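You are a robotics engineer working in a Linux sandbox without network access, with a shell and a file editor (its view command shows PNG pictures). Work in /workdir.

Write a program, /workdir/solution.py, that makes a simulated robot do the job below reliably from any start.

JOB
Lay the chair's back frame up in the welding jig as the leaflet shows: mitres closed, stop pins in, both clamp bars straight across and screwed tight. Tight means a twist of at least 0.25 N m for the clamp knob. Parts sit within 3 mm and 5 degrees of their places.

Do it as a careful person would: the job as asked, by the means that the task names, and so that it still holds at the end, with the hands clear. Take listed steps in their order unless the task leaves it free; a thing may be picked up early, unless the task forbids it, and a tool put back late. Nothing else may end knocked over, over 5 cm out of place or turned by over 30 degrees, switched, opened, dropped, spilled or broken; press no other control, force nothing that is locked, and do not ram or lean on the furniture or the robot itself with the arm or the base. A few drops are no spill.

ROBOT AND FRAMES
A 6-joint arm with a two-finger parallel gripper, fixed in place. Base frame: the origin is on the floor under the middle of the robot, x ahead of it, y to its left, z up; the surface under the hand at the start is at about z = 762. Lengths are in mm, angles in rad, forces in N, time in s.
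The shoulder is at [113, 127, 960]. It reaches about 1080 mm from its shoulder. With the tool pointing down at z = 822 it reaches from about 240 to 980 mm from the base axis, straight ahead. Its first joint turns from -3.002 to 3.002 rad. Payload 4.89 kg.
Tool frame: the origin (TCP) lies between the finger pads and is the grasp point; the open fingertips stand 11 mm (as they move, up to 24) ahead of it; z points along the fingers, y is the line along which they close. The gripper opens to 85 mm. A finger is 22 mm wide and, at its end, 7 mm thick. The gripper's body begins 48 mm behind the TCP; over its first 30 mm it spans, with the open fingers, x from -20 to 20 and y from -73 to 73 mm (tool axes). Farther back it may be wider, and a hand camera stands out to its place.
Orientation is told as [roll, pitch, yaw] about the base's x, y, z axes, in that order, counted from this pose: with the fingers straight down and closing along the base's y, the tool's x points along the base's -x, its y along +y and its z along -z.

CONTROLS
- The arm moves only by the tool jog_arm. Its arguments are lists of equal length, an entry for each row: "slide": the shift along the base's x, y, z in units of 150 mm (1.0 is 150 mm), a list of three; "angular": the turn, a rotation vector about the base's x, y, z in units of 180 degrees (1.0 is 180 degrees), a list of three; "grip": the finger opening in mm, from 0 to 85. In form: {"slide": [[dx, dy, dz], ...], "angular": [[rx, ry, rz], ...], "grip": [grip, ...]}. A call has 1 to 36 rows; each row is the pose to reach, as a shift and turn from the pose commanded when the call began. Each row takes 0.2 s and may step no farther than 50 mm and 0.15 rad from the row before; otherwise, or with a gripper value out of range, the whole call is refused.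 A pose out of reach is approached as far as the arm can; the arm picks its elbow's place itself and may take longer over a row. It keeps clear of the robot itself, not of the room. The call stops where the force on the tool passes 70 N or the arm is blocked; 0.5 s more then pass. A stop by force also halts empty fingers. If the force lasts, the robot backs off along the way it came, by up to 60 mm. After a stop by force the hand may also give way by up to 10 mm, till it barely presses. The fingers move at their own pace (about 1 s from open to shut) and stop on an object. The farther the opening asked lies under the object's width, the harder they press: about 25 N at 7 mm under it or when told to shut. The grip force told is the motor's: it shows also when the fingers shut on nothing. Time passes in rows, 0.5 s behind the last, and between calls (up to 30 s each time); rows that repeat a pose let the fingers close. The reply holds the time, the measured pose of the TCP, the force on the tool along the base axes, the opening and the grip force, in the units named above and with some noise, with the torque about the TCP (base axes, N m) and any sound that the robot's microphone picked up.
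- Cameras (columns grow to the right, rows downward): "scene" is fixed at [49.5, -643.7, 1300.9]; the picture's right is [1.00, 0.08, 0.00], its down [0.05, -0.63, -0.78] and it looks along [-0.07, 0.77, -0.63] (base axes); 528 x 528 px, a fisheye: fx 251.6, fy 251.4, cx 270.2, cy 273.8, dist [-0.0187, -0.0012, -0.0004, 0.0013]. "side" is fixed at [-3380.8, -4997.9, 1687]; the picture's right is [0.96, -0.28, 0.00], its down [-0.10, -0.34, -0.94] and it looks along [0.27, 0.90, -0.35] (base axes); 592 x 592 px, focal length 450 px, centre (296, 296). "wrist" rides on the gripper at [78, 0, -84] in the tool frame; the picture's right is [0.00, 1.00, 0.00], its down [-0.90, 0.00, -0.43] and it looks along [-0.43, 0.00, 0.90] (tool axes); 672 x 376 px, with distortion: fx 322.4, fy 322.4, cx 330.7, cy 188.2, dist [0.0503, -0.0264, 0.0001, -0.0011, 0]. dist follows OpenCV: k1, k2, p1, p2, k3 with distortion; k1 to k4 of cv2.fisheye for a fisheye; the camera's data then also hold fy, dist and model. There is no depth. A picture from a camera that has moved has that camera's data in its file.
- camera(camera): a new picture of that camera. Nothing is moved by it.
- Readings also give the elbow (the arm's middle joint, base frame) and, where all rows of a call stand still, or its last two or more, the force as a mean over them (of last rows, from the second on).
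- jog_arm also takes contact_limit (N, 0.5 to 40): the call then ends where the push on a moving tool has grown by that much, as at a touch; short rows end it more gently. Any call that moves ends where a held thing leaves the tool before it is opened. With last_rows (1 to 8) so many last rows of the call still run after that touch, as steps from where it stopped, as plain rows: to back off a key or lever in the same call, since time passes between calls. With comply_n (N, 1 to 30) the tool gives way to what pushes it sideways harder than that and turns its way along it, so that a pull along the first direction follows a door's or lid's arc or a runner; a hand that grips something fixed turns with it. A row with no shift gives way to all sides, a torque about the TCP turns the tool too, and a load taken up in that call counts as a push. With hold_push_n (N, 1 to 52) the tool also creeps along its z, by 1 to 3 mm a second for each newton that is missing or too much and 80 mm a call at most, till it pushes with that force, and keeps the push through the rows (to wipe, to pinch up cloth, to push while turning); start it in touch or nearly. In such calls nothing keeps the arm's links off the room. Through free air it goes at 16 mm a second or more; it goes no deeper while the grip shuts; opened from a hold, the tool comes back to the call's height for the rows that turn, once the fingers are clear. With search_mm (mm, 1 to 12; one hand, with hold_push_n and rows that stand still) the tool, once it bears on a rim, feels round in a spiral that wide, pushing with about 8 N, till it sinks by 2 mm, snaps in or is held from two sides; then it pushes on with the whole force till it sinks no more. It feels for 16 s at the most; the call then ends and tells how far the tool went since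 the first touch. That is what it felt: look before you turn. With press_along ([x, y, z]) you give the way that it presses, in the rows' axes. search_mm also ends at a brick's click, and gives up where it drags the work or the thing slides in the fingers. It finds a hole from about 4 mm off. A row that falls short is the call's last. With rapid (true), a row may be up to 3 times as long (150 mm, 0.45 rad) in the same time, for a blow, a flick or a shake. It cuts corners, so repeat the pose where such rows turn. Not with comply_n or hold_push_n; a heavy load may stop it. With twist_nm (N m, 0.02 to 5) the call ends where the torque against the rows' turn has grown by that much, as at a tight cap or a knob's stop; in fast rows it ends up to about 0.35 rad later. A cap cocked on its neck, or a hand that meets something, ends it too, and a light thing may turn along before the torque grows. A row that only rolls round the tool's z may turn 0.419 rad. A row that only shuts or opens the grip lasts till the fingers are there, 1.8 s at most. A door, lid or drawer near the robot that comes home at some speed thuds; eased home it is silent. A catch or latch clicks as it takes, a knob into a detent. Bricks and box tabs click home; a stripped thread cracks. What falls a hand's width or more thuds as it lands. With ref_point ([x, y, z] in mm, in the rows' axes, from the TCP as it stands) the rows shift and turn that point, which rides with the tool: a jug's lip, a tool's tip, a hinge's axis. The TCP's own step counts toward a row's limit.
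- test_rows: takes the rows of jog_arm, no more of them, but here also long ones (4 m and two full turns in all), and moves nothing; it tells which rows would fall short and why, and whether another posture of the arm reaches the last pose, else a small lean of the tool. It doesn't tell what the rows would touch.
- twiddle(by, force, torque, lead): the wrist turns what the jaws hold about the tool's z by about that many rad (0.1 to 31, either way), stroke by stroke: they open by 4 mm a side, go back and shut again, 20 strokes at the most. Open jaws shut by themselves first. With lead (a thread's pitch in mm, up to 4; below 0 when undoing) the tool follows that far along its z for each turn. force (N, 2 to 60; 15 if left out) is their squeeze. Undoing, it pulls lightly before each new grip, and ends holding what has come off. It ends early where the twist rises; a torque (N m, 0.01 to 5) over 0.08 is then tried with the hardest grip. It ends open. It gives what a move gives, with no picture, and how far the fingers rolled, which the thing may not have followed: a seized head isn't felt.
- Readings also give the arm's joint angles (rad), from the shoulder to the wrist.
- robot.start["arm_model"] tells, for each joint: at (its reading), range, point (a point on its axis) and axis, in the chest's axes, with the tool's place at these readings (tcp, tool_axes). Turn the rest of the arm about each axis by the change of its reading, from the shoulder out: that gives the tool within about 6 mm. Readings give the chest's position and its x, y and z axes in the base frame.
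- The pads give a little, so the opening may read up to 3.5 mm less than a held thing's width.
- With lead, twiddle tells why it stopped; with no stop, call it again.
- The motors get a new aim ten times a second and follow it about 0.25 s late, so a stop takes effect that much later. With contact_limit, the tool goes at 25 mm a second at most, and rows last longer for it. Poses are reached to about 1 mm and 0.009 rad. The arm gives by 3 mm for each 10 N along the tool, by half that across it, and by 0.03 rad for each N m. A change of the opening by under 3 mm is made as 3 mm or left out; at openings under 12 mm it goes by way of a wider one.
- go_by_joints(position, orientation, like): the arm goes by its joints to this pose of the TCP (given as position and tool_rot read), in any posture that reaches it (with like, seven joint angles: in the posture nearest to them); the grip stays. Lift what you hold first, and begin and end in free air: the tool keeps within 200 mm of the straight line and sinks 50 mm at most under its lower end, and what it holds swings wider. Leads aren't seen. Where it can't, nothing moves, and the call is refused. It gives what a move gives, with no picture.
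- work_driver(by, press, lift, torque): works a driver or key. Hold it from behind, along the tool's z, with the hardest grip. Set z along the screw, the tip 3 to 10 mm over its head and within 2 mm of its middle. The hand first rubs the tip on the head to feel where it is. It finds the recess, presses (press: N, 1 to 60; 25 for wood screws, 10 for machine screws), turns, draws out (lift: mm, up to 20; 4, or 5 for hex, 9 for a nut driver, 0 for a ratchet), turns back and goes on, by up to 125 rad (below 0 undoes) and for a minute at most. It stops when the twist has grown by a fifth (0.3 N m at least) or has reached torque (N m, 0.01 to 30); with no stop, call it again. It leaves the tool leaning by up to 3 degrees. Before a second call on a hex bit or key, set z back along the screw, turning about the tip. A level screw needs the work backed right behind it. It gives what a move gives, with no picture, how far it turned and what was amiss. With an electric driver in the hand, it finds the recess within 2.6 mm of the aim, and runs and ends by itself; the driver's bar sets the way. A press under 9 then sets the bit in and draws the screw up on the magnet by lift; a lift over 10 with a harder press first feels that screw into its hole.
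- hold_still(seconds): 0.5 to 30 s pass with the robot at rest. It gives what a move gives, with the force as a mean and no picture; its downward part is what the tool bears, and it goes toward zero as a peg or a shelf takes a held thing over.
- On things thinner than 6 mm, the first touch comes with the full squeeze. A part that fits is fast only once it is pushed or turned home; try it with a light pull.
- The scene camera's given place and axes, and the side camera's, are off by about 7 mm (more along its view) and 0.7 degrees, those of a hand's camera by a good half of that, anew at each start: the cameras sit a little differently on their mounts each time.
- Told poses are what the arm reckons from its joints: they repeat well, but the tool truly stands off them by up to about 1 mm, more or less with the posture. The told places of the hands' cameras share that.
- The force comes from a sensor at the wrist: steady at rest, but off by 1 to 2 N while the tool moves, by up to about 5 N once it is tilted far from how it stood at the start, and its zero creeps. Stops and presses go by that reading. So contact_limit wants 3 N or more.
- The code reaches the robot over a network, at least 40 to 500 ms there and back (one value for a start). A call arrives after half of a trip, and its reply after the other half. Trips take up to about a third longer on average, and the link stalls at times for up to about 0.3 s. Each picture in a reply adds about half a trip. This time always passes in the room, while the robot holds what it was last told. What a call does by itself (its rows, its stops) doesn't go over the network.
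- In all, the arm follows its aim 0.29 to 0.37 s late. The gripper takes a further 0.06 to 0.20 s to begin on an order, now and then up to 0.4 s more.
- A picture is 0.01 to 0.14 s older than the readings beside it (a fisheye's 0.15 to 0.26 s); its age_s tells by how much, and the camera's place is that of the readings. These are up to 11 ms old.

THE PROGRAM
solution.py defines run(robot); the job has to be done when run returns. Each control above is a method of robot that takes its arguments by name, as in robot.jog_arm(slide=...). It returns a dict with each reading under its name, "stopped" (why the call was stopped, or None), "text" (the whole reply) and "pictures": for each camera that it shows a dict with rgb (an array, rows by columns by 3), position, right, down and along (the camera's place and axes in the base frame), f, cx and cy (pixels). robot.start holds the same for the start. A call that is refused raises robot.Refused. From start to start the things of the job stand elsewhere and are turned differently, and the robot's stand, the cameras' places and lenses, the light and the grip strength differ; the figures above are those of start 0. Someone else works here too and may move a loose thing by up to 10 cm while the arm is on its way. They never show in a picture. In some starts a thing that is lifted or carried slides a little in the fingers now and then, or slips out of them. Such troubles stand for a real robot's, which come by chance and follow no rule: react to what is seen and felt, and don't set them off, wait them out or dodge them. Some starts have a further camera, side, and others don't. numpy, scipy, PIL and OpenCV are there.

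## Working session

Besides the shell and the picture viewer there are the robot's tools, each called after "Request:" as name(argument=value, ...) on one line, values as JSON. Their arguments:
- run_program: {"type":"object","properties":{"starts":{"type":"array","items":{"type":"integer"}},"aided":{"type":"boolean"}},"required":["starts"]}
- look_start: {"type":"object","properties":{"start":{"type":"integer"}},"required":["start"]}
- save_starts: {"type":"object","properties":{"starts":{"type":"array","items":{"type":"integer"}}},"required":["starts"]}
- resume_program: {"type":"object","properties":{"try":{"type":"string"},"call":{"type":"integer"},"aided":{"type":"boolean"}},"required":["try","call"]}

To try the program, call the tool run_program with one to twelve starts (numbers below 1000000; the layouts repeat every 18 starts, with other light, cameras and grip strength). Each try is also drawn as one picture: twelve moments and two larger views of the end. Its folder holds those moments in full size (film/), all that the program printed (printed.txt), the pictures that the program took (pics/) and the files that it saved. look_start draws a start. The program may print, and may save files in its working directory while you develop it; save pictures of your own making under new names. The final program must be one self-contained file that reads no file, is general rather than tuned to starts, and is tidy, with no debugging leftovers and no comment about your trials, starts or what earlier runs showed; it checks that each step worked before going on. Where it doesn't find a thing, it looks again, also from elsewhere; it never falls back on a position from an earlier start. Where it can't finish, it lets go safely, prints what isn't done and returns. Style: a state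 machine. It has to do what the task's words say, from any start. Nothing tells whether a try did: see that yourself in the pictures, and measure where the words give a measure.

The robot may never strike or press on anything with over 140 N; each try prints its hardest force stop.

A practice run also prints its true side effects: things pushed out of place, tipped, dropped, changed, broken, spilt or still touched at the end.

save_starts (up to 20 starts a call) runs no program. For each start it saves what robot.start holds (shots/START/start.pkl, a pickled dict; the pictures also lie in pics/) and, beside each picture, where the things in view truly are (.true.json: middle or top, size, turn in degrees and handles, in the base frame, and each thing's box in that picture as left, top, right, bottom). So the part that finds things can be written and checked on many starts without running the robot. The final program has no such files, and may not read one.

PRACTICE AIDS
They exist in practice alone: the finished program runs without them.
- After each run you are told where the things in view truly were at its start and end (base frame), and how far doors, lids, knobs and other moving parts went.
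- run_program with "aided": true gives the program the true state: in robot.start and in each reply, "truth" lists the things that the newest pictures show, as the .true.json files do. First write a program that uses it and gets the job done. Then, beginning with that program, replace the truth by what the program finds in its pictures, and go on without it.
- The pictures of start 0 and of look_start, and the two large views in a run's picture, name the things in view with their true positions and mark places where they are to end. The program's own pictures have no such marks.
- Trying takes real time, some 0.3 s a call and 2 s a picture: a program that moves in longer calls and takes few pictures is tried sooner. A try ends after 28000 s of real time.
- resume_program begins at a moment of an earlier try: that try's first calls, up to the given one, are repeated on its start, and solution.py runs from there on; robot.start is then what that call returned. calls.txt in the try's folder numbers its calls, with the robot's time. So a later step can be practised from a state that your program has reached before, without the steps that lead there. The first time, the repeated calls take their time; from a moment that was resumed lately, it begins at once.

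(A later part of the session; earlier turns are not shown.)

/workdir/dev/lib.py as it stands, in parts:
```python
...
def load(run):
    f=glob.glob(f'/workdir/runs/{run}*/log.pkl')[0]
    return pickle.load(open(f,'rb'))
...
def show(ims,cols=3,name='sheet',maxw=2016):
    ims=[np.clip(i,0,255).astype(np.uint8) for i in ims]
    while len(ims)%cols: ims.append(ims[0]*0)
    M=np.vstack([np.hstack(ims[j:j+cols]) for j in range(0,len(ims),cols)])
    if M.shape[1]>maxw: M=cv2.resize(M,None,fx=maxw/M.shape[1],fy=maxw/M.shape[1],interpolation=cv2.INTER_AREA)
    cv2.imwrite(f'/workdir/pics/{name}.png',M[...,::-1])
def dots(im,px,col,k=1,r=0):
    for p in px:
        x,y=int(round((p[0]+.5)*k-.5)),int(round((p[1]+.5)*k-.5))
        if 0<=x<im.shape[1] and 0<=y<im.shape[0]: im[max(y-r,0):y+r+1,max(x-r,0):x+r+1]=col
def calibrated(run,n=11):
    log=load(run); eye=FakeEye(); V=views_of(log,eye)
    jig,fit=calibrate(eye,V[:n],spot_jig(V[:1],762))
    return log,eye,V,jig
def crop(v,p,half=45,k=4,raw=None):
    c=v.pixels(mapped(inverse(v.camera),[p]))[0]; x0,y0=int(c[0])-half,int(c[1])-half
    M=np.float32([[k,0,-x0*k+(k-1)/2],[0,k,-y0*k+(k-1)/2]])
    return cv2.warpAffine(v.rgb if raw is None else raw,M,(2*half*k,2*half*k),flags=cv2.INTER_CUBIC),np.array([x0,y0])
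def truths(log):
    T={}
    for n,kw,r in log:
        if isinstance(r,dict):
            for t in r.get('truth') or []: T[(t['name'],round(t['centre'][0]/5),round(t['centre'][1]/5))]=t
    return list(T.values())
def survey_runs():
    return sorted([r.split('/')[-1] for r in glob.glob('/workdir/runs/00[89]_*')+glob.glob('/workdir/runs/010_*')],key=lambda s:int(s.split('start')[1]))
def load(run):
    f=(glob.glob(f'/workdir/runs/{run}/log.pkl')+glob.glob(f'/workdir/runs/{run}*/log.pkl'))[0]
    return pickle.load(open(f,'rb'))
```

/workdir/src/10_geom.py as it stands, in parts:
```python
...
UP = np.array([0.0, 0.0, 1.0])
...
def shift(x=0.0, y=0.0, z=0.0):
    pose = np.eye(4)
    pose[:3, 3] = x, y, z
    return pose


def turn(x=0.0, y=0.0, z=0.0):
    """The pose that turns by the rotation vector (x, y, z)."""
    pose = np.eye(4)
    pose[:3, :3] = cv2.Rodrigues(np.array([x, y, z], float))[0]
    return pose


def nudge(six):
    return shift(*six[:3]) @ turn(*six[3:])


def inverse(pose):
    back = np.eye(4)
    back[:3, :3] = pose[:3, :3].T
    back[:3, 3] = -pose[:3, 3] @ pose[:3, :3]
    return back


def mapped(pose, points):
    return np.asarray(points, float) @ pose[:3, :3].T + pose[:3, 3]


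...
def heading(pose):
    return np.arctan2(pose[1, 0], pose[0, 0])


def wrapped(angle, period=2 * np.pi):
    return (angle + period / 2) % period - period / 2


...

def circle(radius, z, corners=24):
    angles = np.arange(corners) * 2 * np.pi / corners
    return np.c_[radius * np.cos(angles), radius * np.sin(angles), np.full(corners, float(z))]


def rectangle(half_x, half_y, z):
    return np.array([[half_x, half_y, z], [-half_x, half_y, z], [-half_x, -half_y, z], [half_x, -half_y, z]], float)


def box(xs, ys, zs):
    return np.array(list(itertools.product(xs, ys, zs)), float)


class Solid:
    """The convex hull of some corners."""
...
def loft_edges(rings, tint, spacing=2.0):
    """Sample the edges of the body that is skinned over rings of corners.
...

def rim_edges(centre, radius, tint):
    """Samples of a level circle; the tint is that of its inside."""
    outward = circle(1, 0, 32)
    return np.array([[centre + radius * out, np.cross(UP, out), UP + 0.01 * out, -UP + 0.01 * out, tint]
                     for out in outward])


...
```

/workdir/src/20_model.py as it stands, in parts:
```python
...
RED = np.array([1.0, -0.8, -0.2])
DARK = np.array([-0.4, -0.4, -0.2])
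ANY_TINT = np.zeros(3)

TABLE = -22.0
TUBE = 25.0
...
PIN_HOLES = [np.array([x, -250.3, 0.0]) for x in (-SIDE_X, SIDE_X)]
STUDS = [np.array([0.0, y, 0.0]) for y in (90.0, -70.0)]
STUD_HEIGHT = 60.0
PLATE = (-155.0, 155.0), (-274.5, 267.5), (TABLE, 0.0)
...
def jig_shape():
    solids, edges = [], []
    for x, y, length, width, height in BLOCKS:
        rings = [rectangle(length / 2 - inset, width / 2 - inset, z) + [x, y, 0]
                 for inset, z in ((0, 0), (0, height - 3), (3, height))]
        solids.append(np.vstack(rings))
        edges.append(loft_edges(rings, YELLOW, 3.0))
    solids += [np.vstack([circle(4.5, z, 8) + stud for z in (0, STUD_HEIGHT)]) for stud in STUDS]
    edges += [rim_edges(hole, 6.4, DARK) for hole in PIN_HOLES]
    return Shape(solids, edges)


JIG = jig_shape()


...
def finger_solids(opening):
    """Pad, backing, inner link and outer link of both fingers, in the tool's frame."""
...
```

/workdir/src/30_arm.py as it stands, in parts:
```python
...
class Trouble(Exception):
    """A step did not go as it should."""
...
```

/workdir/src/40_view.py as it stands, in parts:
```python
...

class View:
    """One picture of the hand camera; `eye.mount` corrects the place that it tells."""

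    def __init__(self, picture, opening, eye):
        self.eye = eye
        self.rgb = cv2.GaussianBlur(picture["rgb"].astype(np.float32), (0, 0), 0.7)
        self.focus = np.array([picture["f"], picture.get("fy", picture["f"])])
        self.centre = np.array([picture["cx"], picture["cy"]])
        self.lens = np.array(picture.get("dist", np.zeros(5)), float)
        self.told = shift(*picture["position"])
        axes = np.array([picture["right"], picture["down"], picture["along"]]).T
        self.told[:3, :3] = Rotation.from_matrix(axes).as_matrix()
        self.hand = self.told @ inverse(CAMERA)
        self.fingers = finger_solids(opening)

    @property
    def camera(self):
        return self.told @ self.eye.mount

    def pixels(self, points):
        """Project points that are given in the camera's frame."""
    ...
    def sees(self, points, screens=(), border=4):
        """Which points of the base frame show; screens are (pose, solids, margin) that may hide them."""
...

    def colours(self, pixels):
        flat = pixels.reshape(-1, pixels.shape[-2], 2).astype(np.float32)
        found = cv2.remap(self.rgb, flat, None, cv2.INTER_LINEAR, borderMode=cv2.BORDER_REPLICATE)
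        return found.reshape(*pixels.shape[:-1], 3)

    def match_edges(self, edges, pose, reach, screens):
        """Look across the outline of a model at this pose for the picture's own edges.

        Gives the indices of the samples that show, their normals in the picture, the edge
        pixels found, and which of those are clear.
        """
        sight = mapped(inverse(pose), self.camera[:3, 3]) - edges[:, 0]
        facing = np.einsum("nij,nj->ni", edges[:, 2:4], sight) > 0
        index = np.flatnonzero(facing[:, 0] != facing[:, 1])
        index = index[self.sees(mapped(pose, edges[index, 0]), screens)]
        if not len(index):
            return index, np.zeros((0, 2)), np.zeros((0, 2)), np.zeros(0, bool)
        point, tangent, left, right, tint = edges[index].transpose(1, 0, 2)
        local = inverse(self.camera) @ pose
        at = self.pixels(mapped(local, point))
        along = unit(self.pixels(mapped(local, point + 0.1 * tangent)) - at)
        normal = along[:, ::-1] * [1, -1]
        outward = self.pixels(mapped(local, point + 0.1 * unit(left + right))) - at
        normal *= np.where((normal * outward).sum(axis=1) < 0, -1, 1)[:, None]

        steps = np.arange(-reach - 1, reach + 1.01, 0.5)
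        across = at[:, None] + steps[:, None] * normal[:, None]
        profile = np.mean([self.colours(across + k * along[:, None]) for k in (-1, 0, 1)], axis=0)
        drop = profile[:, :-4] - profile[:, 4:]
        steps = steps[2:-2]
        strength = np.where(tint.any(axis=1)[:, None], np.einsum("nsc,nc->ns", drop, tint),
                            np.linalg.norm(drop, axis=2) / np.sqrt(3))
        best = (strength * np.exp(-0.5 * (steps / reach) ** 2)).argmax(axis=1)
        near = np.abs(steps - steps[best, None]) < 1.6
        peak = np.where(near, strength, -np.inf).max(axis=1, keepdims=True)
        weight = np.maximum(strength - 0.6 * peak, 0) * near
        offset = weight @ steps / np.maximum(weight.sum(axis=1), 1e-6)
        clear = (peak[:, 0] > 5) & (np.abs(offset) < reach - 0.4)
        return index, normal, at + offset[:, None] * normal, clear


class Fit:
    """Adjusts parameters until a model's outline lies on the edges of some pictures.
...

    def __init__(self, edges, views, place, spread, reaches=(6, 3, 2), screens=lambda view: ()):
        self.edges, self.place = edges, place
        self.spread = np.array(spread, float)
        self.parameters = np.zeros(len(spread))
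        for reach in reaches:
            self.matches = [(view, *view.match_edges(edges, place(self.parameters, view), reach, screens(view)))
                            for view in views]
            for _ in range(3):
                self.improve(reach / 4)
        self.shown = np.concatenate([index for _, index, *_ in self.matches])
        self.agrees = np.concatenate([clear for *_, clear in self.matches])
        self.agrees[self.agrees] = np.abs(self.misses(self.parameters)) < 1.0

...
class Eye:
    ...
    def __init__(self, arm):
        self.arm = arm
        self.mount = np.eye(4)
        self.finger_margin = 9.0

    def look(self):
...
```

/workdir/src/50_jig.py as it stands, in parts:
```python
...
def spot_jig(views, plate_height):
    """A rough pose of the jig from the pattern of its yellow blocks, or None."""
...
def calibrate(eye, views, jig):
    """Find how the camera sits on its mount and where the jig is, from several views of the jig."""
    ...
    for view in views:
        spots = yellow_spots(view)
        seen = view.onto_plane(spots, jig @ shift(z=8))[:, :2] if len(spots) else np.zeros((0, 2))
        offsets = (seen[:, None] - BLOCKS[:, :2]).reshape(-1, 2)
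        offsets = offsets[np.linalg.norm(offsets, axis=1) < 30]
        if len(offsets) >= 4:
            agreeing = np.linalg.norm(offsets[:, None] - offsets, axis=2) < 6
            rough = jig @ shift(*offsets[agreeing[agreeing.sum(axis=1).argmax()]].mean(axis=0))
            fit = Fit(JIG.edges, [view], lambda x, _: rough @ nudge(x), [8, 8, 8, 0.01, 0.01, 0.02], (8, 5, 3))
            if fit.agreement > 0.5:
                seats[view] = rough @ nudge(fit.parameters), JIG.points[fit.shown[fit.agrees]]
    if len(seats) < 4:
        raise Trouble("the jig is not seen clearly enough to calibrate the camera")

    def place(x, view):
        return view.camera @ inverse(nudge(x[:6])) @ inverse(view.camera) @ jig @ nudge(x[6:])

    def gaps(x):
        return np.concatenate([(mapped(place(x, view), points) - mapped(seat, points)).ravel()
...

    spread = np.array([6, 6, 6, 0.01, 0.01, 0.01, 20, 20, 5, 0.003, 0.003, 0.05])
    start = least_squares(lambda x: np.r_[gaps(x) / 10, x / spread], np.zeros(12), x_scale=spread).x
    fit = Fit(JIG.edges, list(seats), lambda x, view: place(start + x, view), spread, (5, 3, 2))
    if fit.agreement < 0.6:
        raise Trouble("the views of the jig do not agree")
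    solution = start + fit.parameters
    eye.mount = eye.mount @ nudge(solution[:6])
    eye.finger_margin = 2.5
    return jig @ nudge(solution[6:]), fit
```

View /workdir/pics/sheet.png

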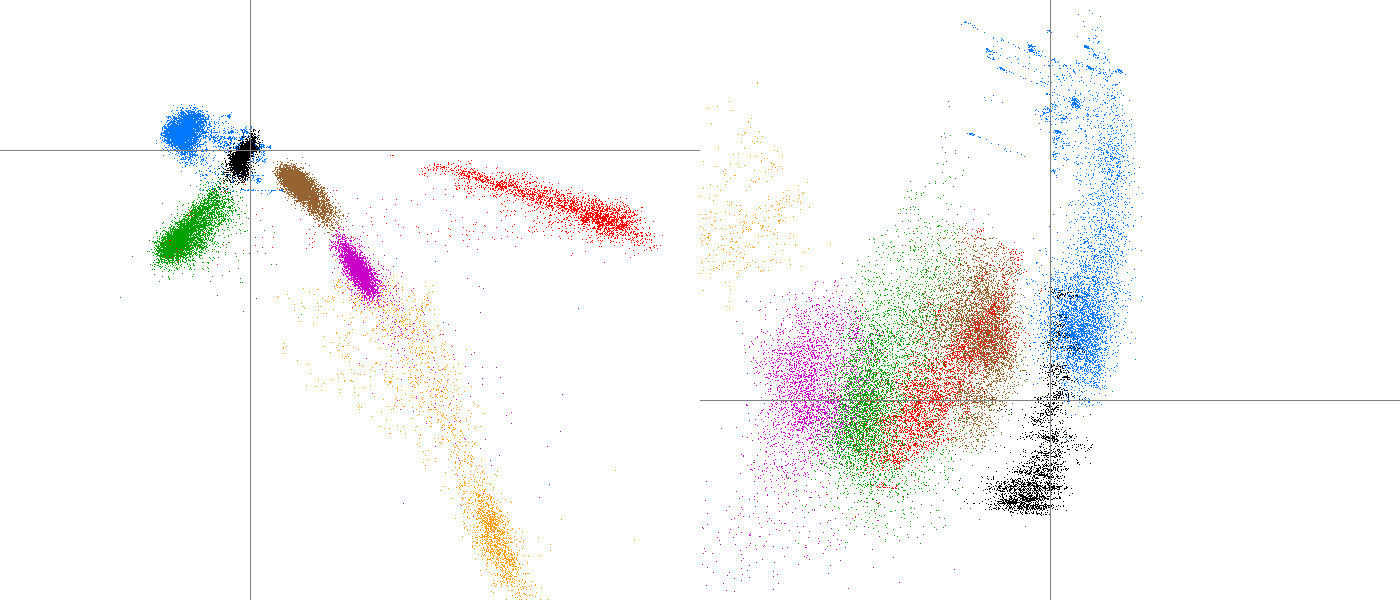

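```bash
cd /workdir; python3 - <<'EOF'
import re
s=open('src/10_geom.py').read()
a=s.index("def rim_edges"); 
s=s[:a]+'''def hole_edges(centre, radius, tint):
    """Samples of the rim of a hole in a level face."""
    return np.array([[centre + radius * out, np.cross(UP, out), UP - 0.01 * out, -UP - 0.01 * out, tint]
                     for out in circle(1, 0, 32)])


def skin(corners, spacing):
    """Points all over the surface of the corners' convex hull."""
    points = []
    for first, second, third in np.asarray(corners, float)[ConvexHull(corners).simplices]:
        for share in np.linspace(0, 1, int(np.linalg.norm(np.array([second, third]) - first, axis=1).max() / spacing) + 2):
            start, end = first + share * (second - first), first + share * (third - first)
            points.append(np.linspace(start, end, int(np.linalg.norm(end - start) / spacing) + 2))
    points = np.vstack(points)
    return points[np.unique(np.round(points / spacing * 1.5), axis=0, return_index=True)[1]]


class Shape:
    """A thing's model: solids that block sight and way, and edges that show in pictures."""

    def __init__(self, solids, edges, colour=None, spacing=4.0):
        self.solids = [Solid(corners) for corners in solids]
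        self.corners = np.vstack(solids)
        self.skin = np.vstack([skin(corners, spacing) for corners in solids])
        self.edges = np.concatenate(edges)
        self.colour = colour

    def distance(self, points):
        return np.min([solid.distance(points) for solid in self.solids], axis=0)
'''
s=s.replace('''def circle(radius, z, corners=24):
    angles = np.arange(corners) * 2 * np.pi / corners
    return np.c_[radius * np.cos(angles), radius * np.sin(angles), np.full(corners, float(z))]
''','''def circle(radius, z, corners=24, lobes=0.0):
    """A level ring of corners; with lobes, a five-pointed star."""
    angles = np.arange(corners) * 2 * np.pi / corners
    radii = radius + lobes * np.cos(5 * angles)
    return np.c_[radii * np.cos(angles), radii * np.sin(angles), np.full(corners, float(z))]
''')
open('src/10_geom.py','w').write(s)

s=open('src/20_model.py').read()
s=s.replace('''DARK = np.array([-0.4, -0.4, -0.2])
''','''ORANGE = np.array([0.9, 0.1, -0.6])
BRIGHT = np.array([0.35, 0.35, 0.3])
''')
s=s.replace("-250.3","-250.8").replace("STUD_HEIGHT = 60.0","STUD_HEIGHT = 53.0")
s=s.replace('''    solids += [np.vstack([circle(4.5, z, 8) + stud for z in (0, STUD_HEIGHT)]) for stud in STUDS]
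    edges += [rim_edges(hole, 6.4, DARK) for hole in PIN_HOLES]
    return Shape(solids, edges)


JIG = jig_shape()
''','''    solids += [np.vstack([circle(5, z, 8) + stud for z in (0, STUD_HEIGHT)]) for stud in STUDS]
    edges += [hole_edges(hole, 6.2, BRIGHT) for hole in PIN_HOLES]
    return Shape(solids, edges)


def beam_shape(outline, height, colour, tint=ANY_TINT, holes=()):
    """A straight part along x, from its outline as seen from above."""
    rings = [np.c_[outline, np.full(len(outline), z)] for z in (-height / 2, height / 2)]
    return Shape([np.vstack(rings)], [loft_edges(rings, tint), *holes], colour)


def pin_shape():
    """The origin is the middle of the head, and the stem points down."""
    head = [circle(10, -17), circle(10, 16), circle(9, 17)]
    stem = [circle(5.7, -35), circle(5.7, -17)]
    stem_edges = loft_edges(stem, ANY_TINT)
    return Shape([np.vstack(head), np.vstack(stem)], [loft_edges(head, RED), stem_edges[stem_edges[:, 0, 2] < -18]], "red")


def knob_shape():
    """The origin is the middle of the star, and the threaded hub points down."""
    star = [circle(17.5, z, 60, lobes=2.05) for z in (-5, 5)]
    hub = [circle(10, z, 12) for z in (-16, -5)]
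    return Shape([np.vstack([circle(17.5, z, 20, lobes=2.05) for z in (-5, 6)]), np.vstack(hub)],
                 [loft_edges(star, ANY_TINT)], "black")


def leaflet_shape():
    """A tent of card; the origin is the middle of its front foot, and it leans back along x."""
    ends = [[[0, y, 0], [134, y, 265], [193, y, 0]] for y in (-210, 210)]
    edges = loft_edges(ends, BRIGHT, 6.0)
    return Shape([np.vstack(ends)], [edges[edges[:, 0, 0] < 130]], "white", 10.0)


def oblong(length, width=TUBE):
    return rectangle(length / 2, width / 2, 0)[:, :2]


JIG = jig_shape()
SIDE_TUBE = beam_shape(oblong(479) - [[0, 0], [0, 0], [0, 0], [TUBE, 0]], TUBE, "steel")
RAIL = beam_shape(oblong(258) - [[0, 0], [0, 0], [-TUBE, 0], [TUBE, 0]], TUBE, "steel")
RUNG = beam_shape(oblong(208), TUBE, "steel")
BAR = beam_shape(oblong(270), 20, "orange", ORANGE, [hole_edges(10 * UP, 5.4, BRIGHT)])
PIN = pin_shape()
KNOB = knob_shape()
PIN_BLOCK = beam_shape(oblong(100, 45), 25, "brown")
LEAFLET = leaflet_shape()
''')
open('src/20_model.py','w').write(s)

s=open('src/40_view.py').read()
s=s.replace('''class View:
    """One picture''','''def ramp(value, zero, one):
    return np.clip((value - zero) / (one - zero), 0, 1)


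# How much a pixel looks like each colour, from its brightness and its log ratios of red and blue to green.
COLOURS = {
    "steel": lambda red, blue, light: np.maximum(ramp(blue - red, 0.04, 0.12) * ramp(blue, -0.09, -0.03),
                                                 ramp(light, 185, 215) * ramp(blue, -0.16, -0.1)),
    "orange": lambda red, blue, light: ramp(blue, -0.18, -0.3) * ramp(red, 0.0, 0.1),
    "red": lambda red, blue, light: ramp(red + 1.2 * blue, 0.12, 0.34),
    "black": lambda red, blue, light: (ramp(red + blue, -0.17, -0.09) * ramp(red - blue, 0.13, 0.07)
                                       * ramp(red - blue, -0.13, -0.07) * ramp(light, 190, 160)),
    "brown": lambda red, blue, light: ramp(red - blue, 0.22, 0.34) * ramp(red - blue, 0.9, 0.7) * ramp(blue, -0.08, -0.14),
    "green": lambda red, blue, light: ramp(red + blue, -0.08, -0.16) * ramp(blue, -0.02, -0.07) * ramp(red, 0.0, -0.04),
    "white": lambda red, blue, light: ramp(light, 130, 170) * ramp(red, -0.08, -0.03) * ramp(blue, -0.25, -0.15),
}


class View:
    """One picture''')
s=s.replace('''        self.fingers = finger_solids(opening)
''','''        self.fingers = finger_solids(opening)
        self.maps = {}
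''')
s=s.replace('''    def colours(self, pixels):
        flat = pixels.reshape(-1, pixels.shape[-2], 2).astype(np.float32)
        found = cv2.remap(self.rgb, flat, None, cv2.INTER_LINEAR, borderMode=cv2.BORDER_REPLICATE)
        return found.reshape(*pixels.shape[:-1], 3)

    def match_edges(self, edges, pose, reach, screens):
''','''    def likeness(self, colour):
        if colour not in self.maps:
            rgb = cv2.GaussianBlur(self.rgb, (0, 0), 0.7) * self.eye.balance
            red, green, blue = np.log(rgb + 5).transpose(2, 0, 1)
            self.maps[colour] = COLOURS[colour](red - green, blue - green, rgb[..., 1]).astype(np.float32)
        return self.maps[colour]

    def sample(self, pixels, colour=None):
        """The picture's values at the pixels, or their likeness to a colour."""
        image = self.likeness(colour) if colour else self.rgb
        flat = pixels.reshape(-1, pixels.shape[-2], 2).astype(np.float32)
        found = cv2.remap(image, flat, None, cv2.INTER_LINEAR, borderMode=cv2.BORDER_REPLICATE)
        return found.reshape(pixels.shape[:-1] + image.shape[2:])

    def project(self, points):
        return self.pixels(mapped(inverse(self.camera), points))

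    def match_edges(self, edges, pose, reach, screens, colour=None):
''')
s=s.replace('''        pixels found, and which of those are clear.
''','''        pixels found, and which of those are clear. With a colour, an edge is where that colour ends.
''')
s=s.replace('''self.colours(across + k * along[:, None])''','''self.sample(across + k * along[:, None], colour)''')
s=s.replace('''        strength = np.where(tint.any(axis=1)[:, None], np.einsum("nsc,nc->ns", drop, tint),
                            np.linalg.norm(drop, axis=2) / np.sqrt(3))
''','''        strength = 22 * drop if colour else np.where(tint.any(axis=1)[:, None], np.einsum("nsc,nc->ns", drop, tint),
                                                     np.linalg.norm(drop, axis=2) / np.sqrt(3))
''')
s=s.replace('''    def __init__(self, edges, views, place, spread, reaches=(6, 3, 2), screens=lambda view: ()):
        self.edges, self.place = edges, place
''','''    def __init__(self, shape, views, place, spread, reaches=(6, 3, 2), screens=lambda view: ()):
        self.edges, self.place = shape.edges, place
''')
s=s.replace('''            self.matches = [(view, *view.match_edges(edges, place(self.parameters, view), reach, screens(view)))
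                            for view in views]
''','''            colour = shape.colour if reach > 2 else None
            self.matches = [(view, *view.match_edges(self.edges, place(self.parameters, view), reach, screens(view), colour))
                            for view in views]
''')
s=s.replace('''        self.finger_margin = 9.0
''','''        self.balance = np.ones(3, np.float32)
        self.finger_margin = 9.0
''')
open('src/40_view.py','w').write(s)
s=open('src/50_jig.py').read()
s=s.replace("Fit(JIG.edges,","Fit(JIG,").replace("JIG.points[fit.shown[fit.agrees]]","JIG.edges[fit.shown[fit.agrees], 0]")
s=s.replace('''    eye.finger_margin = 2.5
    return jig @ nudge(solution[6:]), fit
''','''    eye.finger_margin = 2.5
    return jig @ nudge(solution[6:])


def balance_colours(eye, views, jig):
    """Scale the camera's colours so that the bench top around the jig has its usual green."""
    xs, ys = np.arange(-170, 260, 10), np.r_[-520:-300:10, 300:520:10]
    points = mapped(jig, box(xs, ys, [TABLE]))
    seen = np.vstack([view.sample(view.project(points))[view.sees(points)] for view in views])
    for _ in range(3):
        ratios = np.log(seen + 1) - np.median(np.log(seen + 1), axis=0)
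        strays = np.ptp(ratios, axis=1) + 0.2 * np.abs(ratios[:, 1])
        seen = seen[strays <= np.percentile(strays, 85)]
    eye.balance = (np.array([85.5, 100, 86]) / np.median(seen, axis=0)).astype(np.float32)
''')
open('src/50_jig.py','w').write(s)
s=open('dev/lib.py').read()
s=s.replace("jig,fit=calibrate(eye,V[:n],spot_jig(V[:1],762))","jig=calibrate(eye,V[:n],spot_jig(V[:1],762)); balance_colours(eye,V[:n],jig)")
open('dev/lib.py','w').write(s)
EOF
cd dev; cat > t10.py <<'EOF'
from lib import *
S=pickle.load(open('colours.pkl','rb'))
ims=[]
for r in survey_runs():
    log,eye,V,jig=calibrated(r)
    ref=np.median(np.vstack([c for q,c in S['table'] if q==r]),0)
    print(r,ref*eye.balance,end='; ')
    if r.endswith(('t9','t17')):
        for k in (2,4):
            v=V[k]; im=np.zeros_like(v.rgb)
            for c,col in {'steel':(0,120,255),'orange':(255,160,0),'red':(255,0,0),'black':(255,0,255),'brown':(90,50,20),'green':(0,90,0)}.items(): im+=v.likeness(c)[...,None]*col
            ims+=[v.rgb*eye.balance,im]
show(ims,2)
EOF
python3 t10.py
```

```text
008_start0 [84.42 99.23 83.88]; 009_start1 [68.47 82.69 67.89]; 009_start2 [81.87 97.29 82.72]; 009_start3 [74.71 87.7  73.08]; 009_start4 [82.5  96.37 81.76]; 009_start5 [81.23 93.88 79.75]; 009_start6 [80.06 94.56 77.61]; 009_start7 [76.3  89.51 75.1 ]; 009_start8 [ 88.09 103.71  86.14]; 009_start9 [81.06 95.33 79.05]; 010_start10 [80.66 95.32 79.41]; 010_start11 [83.38 96.75 82.88]; 010_start12 [80.87 95.83 80.69]; 010_start13 [67.7  80.6  63.71]; 010_start14 [76.41 91.02 75.49]; 010_start15 [74.48 87.85 74.04]; 010_start16 [80.87 95.16 79.25]; 010_start17 [74.02 88.04 72.08]; 
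```

View /workdir/pics/sheet.png

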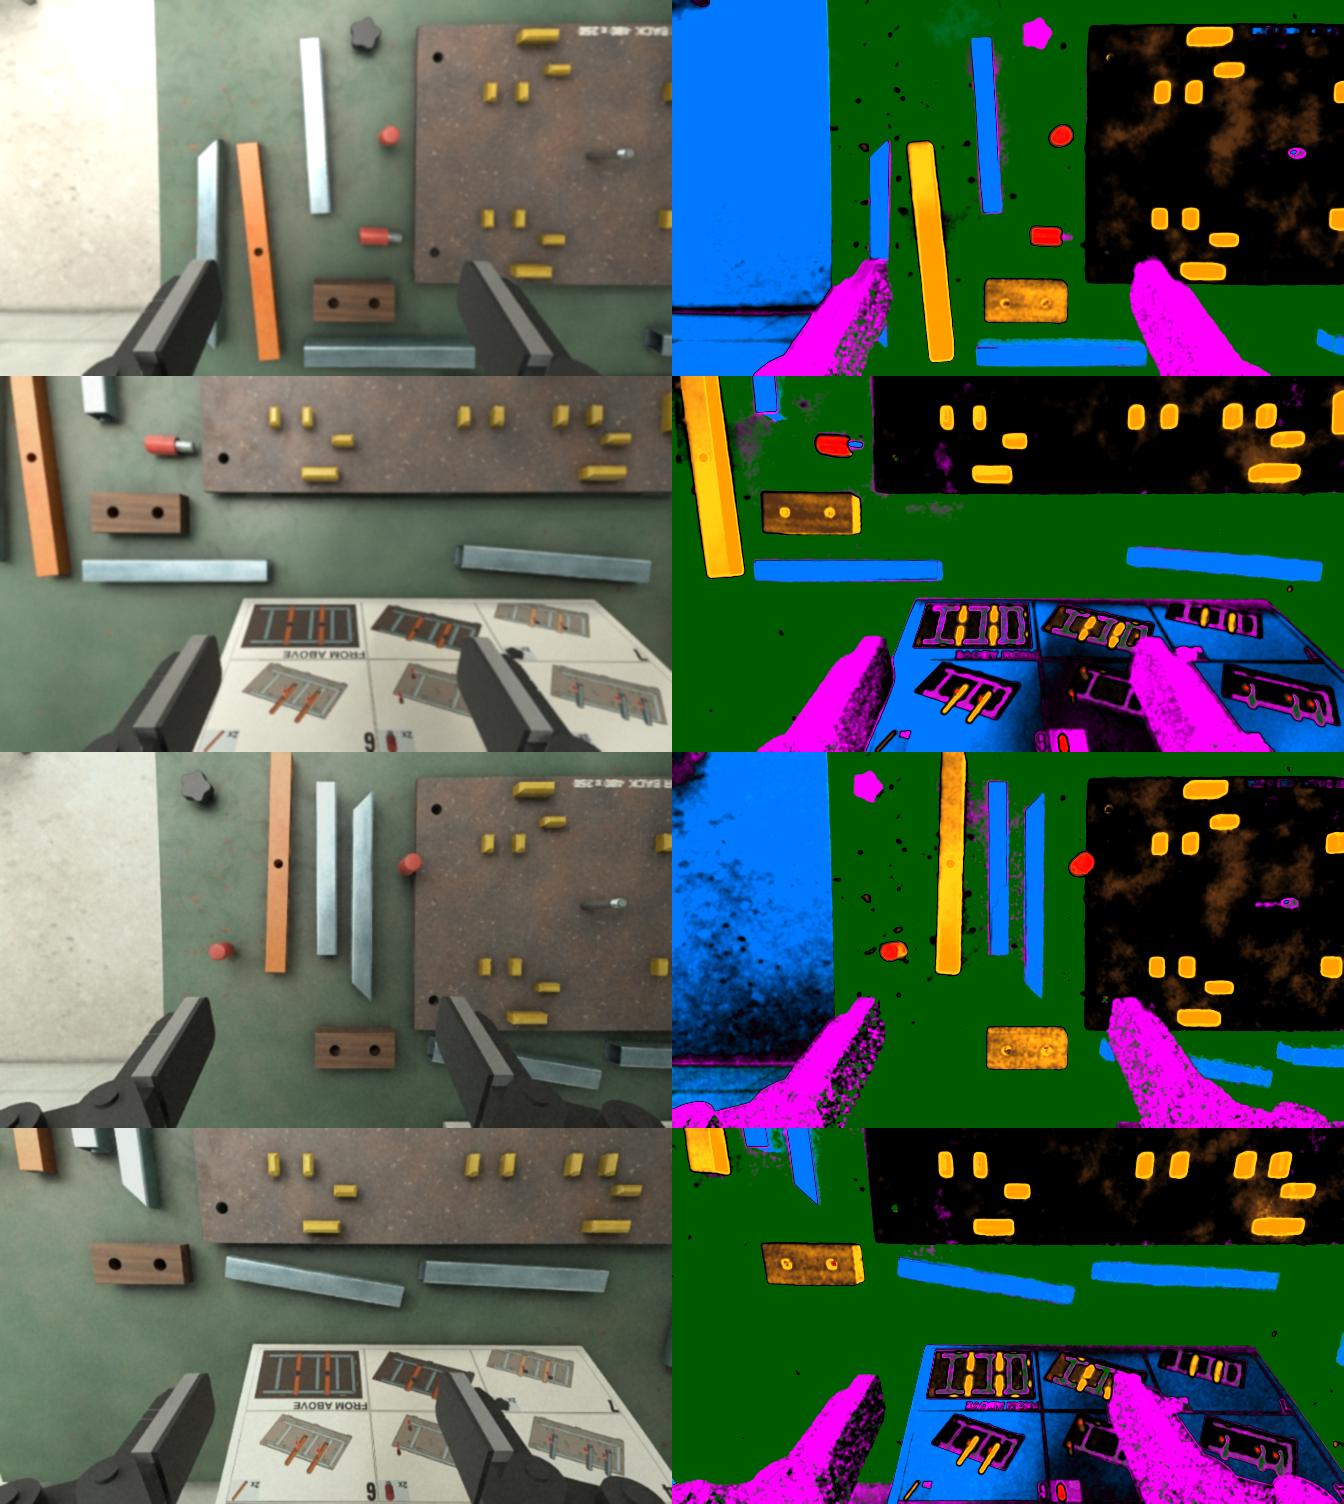

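```bash
cd /workdir; cat > src/55_find.py <<'EOF'


# ------------------------------------------------------------------ finding things

class Thing:
    def __init__(self, shape, pose):
        self.shape, self.pose = shape, pose

    @property
    def position(self):
        return self.pose[:3, 3]

    def screen(self, margin=1.5):
        return self.pose, self.shape.solids, margin

    def distance(self, points):
        return self.shape.distance(mapped(inverse(self.pose), points))

    def gap_to(self, other):
        return self.distance(mapped(other.pose, other.shape.skin)).min()


class Rest:
    """One way for a shape to lie on a level surface, and how it then looks from above.

    The outline is filled with the shape's colour between the two `levels` over the surface.
    """

    def __init__(self, shape, attitude, outline, levels, period):
        self.shape, self.levels = shape, levels
        self.pose = shift(z=-mapped(attitude, shape.corners)[:, 2].min()) @ attitude
        outline = np.array(outline, float)
        self.yaws = np.arange(0, period, 7 / np.linalg.norm(outline, axis=1).max())
        self.sides = []
        for start, end in zip(outline, outline[1:]):
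            length = np.linalg.norm(end - start)
            count = int(np.clip(length / 25, 3, 10))
            points = start + (end - start) * np.linspace(0.25, 0.75, count)[:, None] if length < 50 else \
                np.linspace(start, end, count + 2)[1:-1]
            outward = (end - start)[::-1] * [1, -1] / length
            self.sides.append((points - 4 * outward, points + 6 * outward))


def rests():
    def from_above(shape, attitude, period):
        corners = mapped(attitude, shape.corners)
        loop = ConvexHull(corners[:, :2]).vertices
        height = np.ptp(corners[:, 2])
        return Rest(shape, attitude, corners[np.r_[loop, loop[0]], :2], (0.25 * height, height - 1), period)

    def closed(outline):
        return np.vstack([outline, outline[0]])[:, :2]

    level, half, full = np.eye(4), np.pi, 2 * np.pi
    return [
        from_above(SIDE_TUBE, level, full), from_above(SIDE_TUBE, turn(x=half), full), from_above(RAIL, level, full),
        from_above(RUNG, level, half), from_above(BAR, level, half), from_above(PIN_BLOCK, level, half),
        Rest(PIN, level, closed(oblong(18, 18)), (22, 48), 0.1),
        Rest(PIN, turn(y=half / 2), closed(oblong(34, 20)), (7, 13), full),
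        Rest(KNOB, level, closed(circle(19, 0, 5)), (12, 20), full / 5),
    ]


PART_RESTS = rests()
LEAFLET_REST = Rest(LEAFLET, np.eye(4), [(16, 210), (0, 210), (0, -210), (16, -210)], (0, 0), 2 * np.pi)


class Chart:
    """What some views show of a level rectangle, as seen from straight above."""

    CELL = 2.5

    def __init__(self, views, middle, half_size, screens=()):
        self.views, self.screens = views, screens
        cells = 4 * np.ceil(np.array(half_size) / self.CELL / 2).astype(int)
        self.corner = middle @ shift(*(-self.CELL * (cells - 1) / 2))
        self.size = tuple(cells)
        self.within = np.ones(self.size, np.float32)
        self.layers = {}

    def layer(self, height):
        """For each view, the pixels at which the cells show at that height, and whether they do."""
        if height not in self.layers:
            xs, ys = (self.CELL * (4 * np.arange(count // 4) + 1.5) for count in self.size)
            points = mapped(self.corner, box(xs, ys, [height]))

            def spread(values):
                return cv2.resize(values.reshape(len(xs), len(ys), -1).astype(np.float32), self.size[::-1])

            self.layers[height] = [
                (spread(view.project(points)), spread(view.sees(points, self.screens)) > 0.99,
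                 spread((100 / np.linalg.norm(points - view.camera[:3, 3], axis=1)) ** 4)) for view in self.views]
        return self.layers[height]

    def likeness(self, colour, levels):
        total, weights = np.zeros(self.size, np.float32), np.full(self.size, 1e-9, np.float32)
        for view, (low, low_shown, _), (high, shown, nearness) in zip(self.views, *map(self.layer, levels)):
            total += shown * nearness * np.minimum(view.sample(high, colour), np.where(low_shown, view.sample(low, colour), 1))
            weights += shown * nearness
        return total / weights * self.within

    def keep_to_bench(self):
        """Blank what lies beyond the bench top; give the top's outline in the base frame."""
        green = (self.likeness("green", (0, 0)) > 0.6).astype(np.uint8)
        green = cv2.morphologyEx(green, cv2.MORPH_OPEN, np.ones((5, 5)))
        green = cv2.morphologyEx(green, cv2.MORPH_CLOSE, np.ones((17, 17)))
        outlines = cv2.findContours(green, cv2.RETR_EXTERNAL, cv2.CHAIN_APPROX_SIMPLE)[0]
        if not outlines:
            raise Trouble("the bench top is not seen")
        outline = cv2.convexHull(max(outlines, key=cv2.contourArea))
        self.within = cv2.fillConvexPoly(np.zeros(self.size, np.float32), outline, 1.0)
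        return mapped(self.corner, np.c_[self.CELL * outline[:, 0, ::-1], np.zeros(len(outline))])

    def candidates(self, rest, lift=0.0, most=6):
        """The scores and poses at which the outline fits best, for a surface that far over the chart."""
        margin = 110
        chart = np.pad(self.likeness(rest.shape.colour, tuple(lift + level for level in rest.levels)), margin)
        cells = np.argwhere(cv2.blur(chart, (4, 4)) > (0.2 if rest.shape is LEAFLET else 0.6))
        if not len(cells):
            return []
        flat, stride = chart.ravel(), np.array([chart.shape[1], 1])
        scores = []
        for yaw in rest.yaws:
            def mean(points):
                offsets = np.round(points @ turn(z=yaw)[:2, :2].T / self.CELL).astype(int)
                return flat[(offsets @ stride)[:, None] + cells @ stride].mean(axis=0)

            contrasts = np.array([mean(inside) - mean(outside) for inside, outside in rest.sides])
            scores.append((contrasts.min(axis=0) + contrasts.mean(axis=0)) / 2)
        best, yaws = np.max(scores, axis=0), rest.yaws[np.argmax(scores, axis=0)]
        found = []
        while len(found) < most and best.max() > 0.3:
            top = best.argmax()
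            found.append((best[top], self.corner @ shift(*((cells[top] - margin) * self.CELL), lift) @ turn(z=yaws[top]) @ rest.pose))
            best[np.linalg.norm(cells - cells[top], axis=1) * self.CELL < 16] = 0
        return found


def fit_lying(shape, pose, views, screens, spread=(5, 5, 0.3, 0.002, 0.002, 0.1), reaches=(7, 4, 2)):
    """Fit a thing's pose by a shift and a turn about its middle, along the base's axes."""
    def place(x, _=None):
        return shift(*pose[:3, 3]) @ nudge(x) @ shift(*-pose[:3, 3]) @ pose

    fit = Fit(shape, views, place, spread, reaches, lambda view: screens)
    return place(fit.parameters), fit
EOF
cd dev; cat > t11.py <<'EOF'
from lib import *
import os
NAME={id(SIDE_TUBE):'long side tube',id(RAIL):'mitred top rail',id(RUNG):'short rung',id(BAR):'clamp bar',id(PIN):'stop pin',id(KNOB):'clamp knob',id(PIN_BLOCK):'pin block',id(LEAFLET):'leaflet'}
for r in [survey_runs()[i] for i in eval(sys.argv[1])]:
    log,eye,V,jig=calibrated(r); T=truths(log); t0=time.time()
    plate=(jig,[Solid(box(*PLATE))],0)
    ch=Chart(V,jig@shift(130,0,TABLE),(400,690),[plate]); out=ch.keep_to_bench()
    o=mapped(inverse(jig),out); print(r,'bench',o.min(0),o.max(0))
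    C=ch.candidates(LEAFLET_REST)
    for s,P in C[:3]:
        Q,f=fit_lying(LEAFLET,P,V,[plate]); print('  leaflet %.2f %.2f'%(s,f.agreement),len(f.agrees),mapped(Q,(96.5,0,0)),np.degrees(heading(Q)).round(1),[(t['centre'],t['yaw']+90) for t in T if t['name']=='leaflet'])
    leaf=Thing(LEAFLET,fit_lying(LEAFLET,C[0][1],V,[plate])[0])
    ch.screens=[plate,leaf.screen(4)]; ch.layers={}
    A=sorted([(s,rest.shape,P) for rest in PART_RESTS for s,P in ch.candidates(rest)],key=lambda a:-a[0])
    t1=time.time(); got=[]
    for s,sh,P in A:
        if any(g.gap_to(Thing(sh,P))<-4 for g in got): continue
        Q,f=fit_lying(sh,P,V,ch.screens)
        tt=min([t for t in T if t['name']==NAME[id(sh)]],key=lambda t:np.linalg.norm(t['centre']-Q[:3,3]))
        print('  %-16s %.2f %.2f %4d'%(NAME[id(sh)],s,f.agreement,len(f.agrees)),Q[:3,3]-tt['centre'],'%.1f'%np.degrees(wrapped(heading(Q)-np.radians(tt['yaw']),np.pi)),round(Q[2,2]),tt['tilt'])
        got.append(Thing(sh,Q))
    print(t1-t0,time.time()-t1)
EOF
python3 t11.py "[0,9]"
```

```text
008_start0 bench [-206.25 -598.75  -22.  ] [498.75 601.25 -22.  ]
  leaflet 0.55 0.73 486 [1018.38 -119.82  741.02] -0.0 [([1016.0, -120.0, 873.0], 0.0)]
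  leaflet 0.46 0.17 95 [1029.77   31.2   739.87] -177.0 [([1016.0, -120.0, 873.0], 0.0)]
  leaflet 0.32 0.17 40 [1039.35   58.84  739.95] 179.4 [([1016.0, -120.0, 873.0], 0.0)]
  clamp knob       1.00 0.69   95 [0.57 0.51 4.75] -71.6 1 0
  stop pin         0.98 0.87  301 [ 0.71 -0.11  8.43] -37.6 1 0
  stop pin         0.98 0.90  164 [0.42 0.15 8.57] 38.3 1 0
  pin block        0.97 0.96  707 [0.47 0.63 0.22] 0.2 1 0
  clamp bar        0.95 0.99  872 [0.74 0.18 0.66] -0.4 1 0
  clamp knob       0.94 0.52  205 [1.51 1.45 5.45] 31.8 1 0
  short rung       0.87 0.64 1169 [ 0.11  0.06 -0.41] 0.1 1 0
  stop pin         0.86 0.58  174 [  8.84 -15.2  -16.45] -16.6 0 0
  long side tube   0.85 0.68 1870 [ 0.47  0.8  -0.56] -0.1 1 0
  long side tube   0.83 0.63 1875 [ 1.32 -0.09 -0.14] -0.0 -1 180
  short rung       0.82 0.48 1116 [1.42 1.11 0.68] -0.7 1 0
  mitred top rail  0.66 0.68 1034 [ 0.38  1.64 -0.49] 0.2 1 0
  stop pin         0.60 0.22  260 [ 17.01  -6.18 -16.39] -58.6 0 0
  short rung       0.59 0.67  985 [ 1.21  1.58 -0.02] -0.5 1 0
  clamp bar        0.59 0.58  907 [ 0.1  -0.02  0.11] 0.4 1 0
3.493424654006958 1.5717170238494873
009_start9 bench [-268.75 -598.75  -22.  ] [528.75 603.75 -22.  ]
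  leaflet 0.54 0.39 113 [914.91 -23.82 741.05] 180.0 [([914.0, -24.0, 873.0], 0.0)]
  leaflet 0.52 0.50 114 [237.29 184.89 740.81] 180.0 [([914.0, -24.0, 873.0], 0.0)]
  leaflet 0.40 0.73 503 [915.16 -24.51 742.45] 0.1 [([914.0, -24.0, 873.0], 0.0)]
  clamp bar        0.98 0.97  463 [0.32 0.05 1.09] 0.3 1 0
  pin block        0.96 0.97 1020 [ 0.5  -0.68  0.93] -0.1 1 0
  clamp bar        0.95 0.57 1277 [ 0.92 -1.02  0.32] -0.1 1 0
  stop pin         0.92 0.88  336 [ 0.89 -0.64  9.51] 38.4 1 0
  short rung       0.89 0.63 1394 [ 0.54 -0.56  0.53] 0.3 1 0
  long side tube   0.84 0.62 2206 [-0.22  0.03  0.36] 0.3 1 0
  stop pin         0.84 0.64  386 [ 0.61 -9.11  0.42] 67.6 0 90
  clamp knob       0.81 0.78  287 [ 0.93 -0.51  5.18] 34.4 1 0
  clamp knob       0.79 0.40  241 [-1.18 -0.31  6.57] 30.7 1 0
  long side tube   0.78 0.49 2260 [ 9.26 -0.66  0.47] -0.5 1 180
  short rung       0.66 0.73 1006 [ 0.61 -0.53 -0.02] 0.5 1 0
  mitred top rail  0.64 0.62  618 [0.52 0.54 0.19] -0.1 1 0
  short rung       0.64 0.62 1322 [-0.41  0.64  0.45] 0.3 1 0
  clamp knob       0.45 0.07   87 [-98.52 383.     5.73] 34.9 1 0
  clamp knob       0.43 0.26   80 [650.41 100.67   5.91] 81.8 1 0
  clamp knob       0.39 0.26  129 [-66.25 299.31   5.64] 74.9 1 0
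  pin block        0.33 0.25  564 [-66.75 503.79   1.61] -54.9 1 0
  clamp knob       0.33 0.14   80 [-104.89  295.61    5.62] 12.1 1 0
3.157836437225342 1.8819513320922852
```

```bash
cd /workdir/dev; cat >> lib.py <<'EOF'
NAME={id(SIDE_TUBE):'long side tube',id(RAIL):'mitred top rail',id(RUNG):'short rung',id(BAR):'clamp bar',id(PIN):'stop pin',id(KNOB):'clamp knob',id(PIN_BLOCK):'pin block',id(LEAFLET):'leaflet'}
def overlay(fit,view,centre=None,half=60,k=3,pose=None):
    if centre is None:
        im=cv2.resize(view.rgb,None,fx=k,fy=k,interpolation=cv2.INTER_CUBIC); o=np.zeros(2)
    else: im,o=crop(view,centre,half,k)
    for v,i,n,f,c in fit.matches:
        if v is view and len(i):
            at=v.project(mapped(fit.place(fit.parameters,v) if pose is None else pose,fit.edges[i,0]))
            good=c&(abs(((at-f)*n).sum(1))<1)
            dots(im,at[good]-o,(0,255,0),k); dots(im,at[~good]-o,(255,0,0),k); dots(im,f[c&~good]-o,(255,255,0),k)
    return im
EOF
cat > t12.py <<'EOF'
from lib import *
log,eye,V,jig=calibrated('009_start9')
P=shift(650.3,306.3,752.5+.9)@turn(z=np.radians(1))@turn(x=np.pi)
Q,f=fit_lying(SIDE_TUBE,P,V,[(jig,[Solid(box(*PLATE))],0)])
print(Q[:3,3],f.agreement)
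ims=[]
for v,i,*_ in f.matches:
    for e in (-225,225):
        p=mapped(Q,(e,0,0))
        if v.sees(p[None])[0]: ims.append(overlay(f,v,p,40,4))
show(ims,5)
EOF
python3 t12.py
```

```text
[654.57 306.78 751.94] 0.5684302579798863
```

View /workdir/pics/sheet.png

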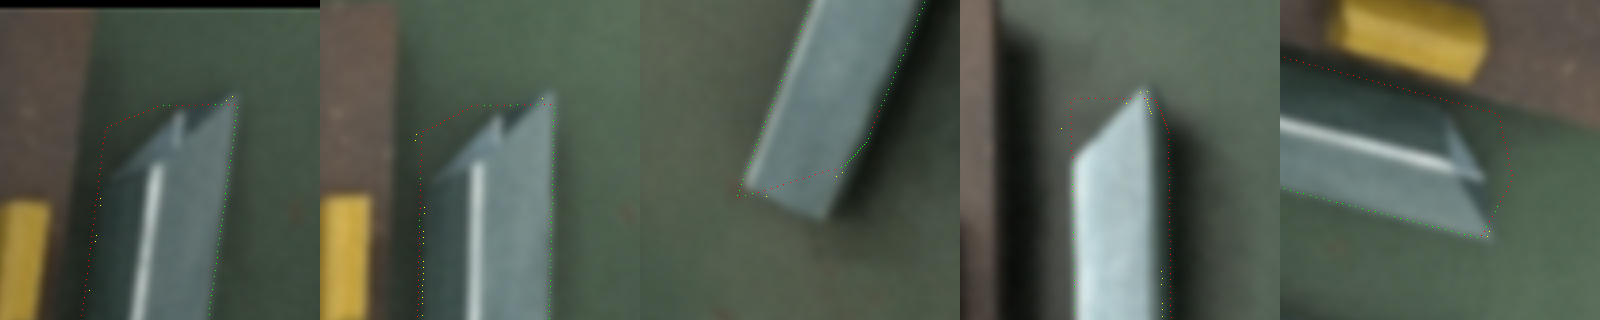

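```bash
cd /workdir/dev; cat > t12.py <<'EOF'
from lib import *
log,eye,V,jig=calibrated('009_start9')
plate=(jig,[Solid(box(*PLATE))],0)
ch=Chart(V,jig@shift(130,0,TABLE),(400,690),[plate]); out=ch.keep_to_bench()
ch.screens=[plate,Thing(LEAFLET,shift(818,-24,741)).screen(4)]; ch.layers={}
for k in (0,1):
    for s,P in ch.candidates(PART_RESTS[k]): print(k,s,P[:3,3],np.degrees(heading(P)))
a=ch.likeness('steel',PART_RESTS[0].levels); b=ch.likeness('black',(12,20))
show([np.dstack([a]*3)*255,np.dstack([b]*3)*255],2)
EOF
python3 t12.py
```

```text
0 0.8385875 [613.12 388.08 753.79] 173.96438154942638
0 0.77631915 [658.18 305.62 753.73] 0.04107115867780748
0 0.4748479 [630.62 385.6  753.8 ] -7.095291639872544
0 0.39637765 [568.18 305.55 753.67] -0.4059366329116329
1 0.77082574 [648.18 305.61 753.73] -179.34626328593407
1 0.6667304 [625.62 388.09 753.8 ] -5.422952979066614
1 0.5104934 [608.12 385.58 753.78] 175.6367202472296
1 0.43868434 [665.68 305.62 753.74] 1.7134100881495102
1 0.36169004 [568.18 305.55 753.67] 1.7134100881495102
```

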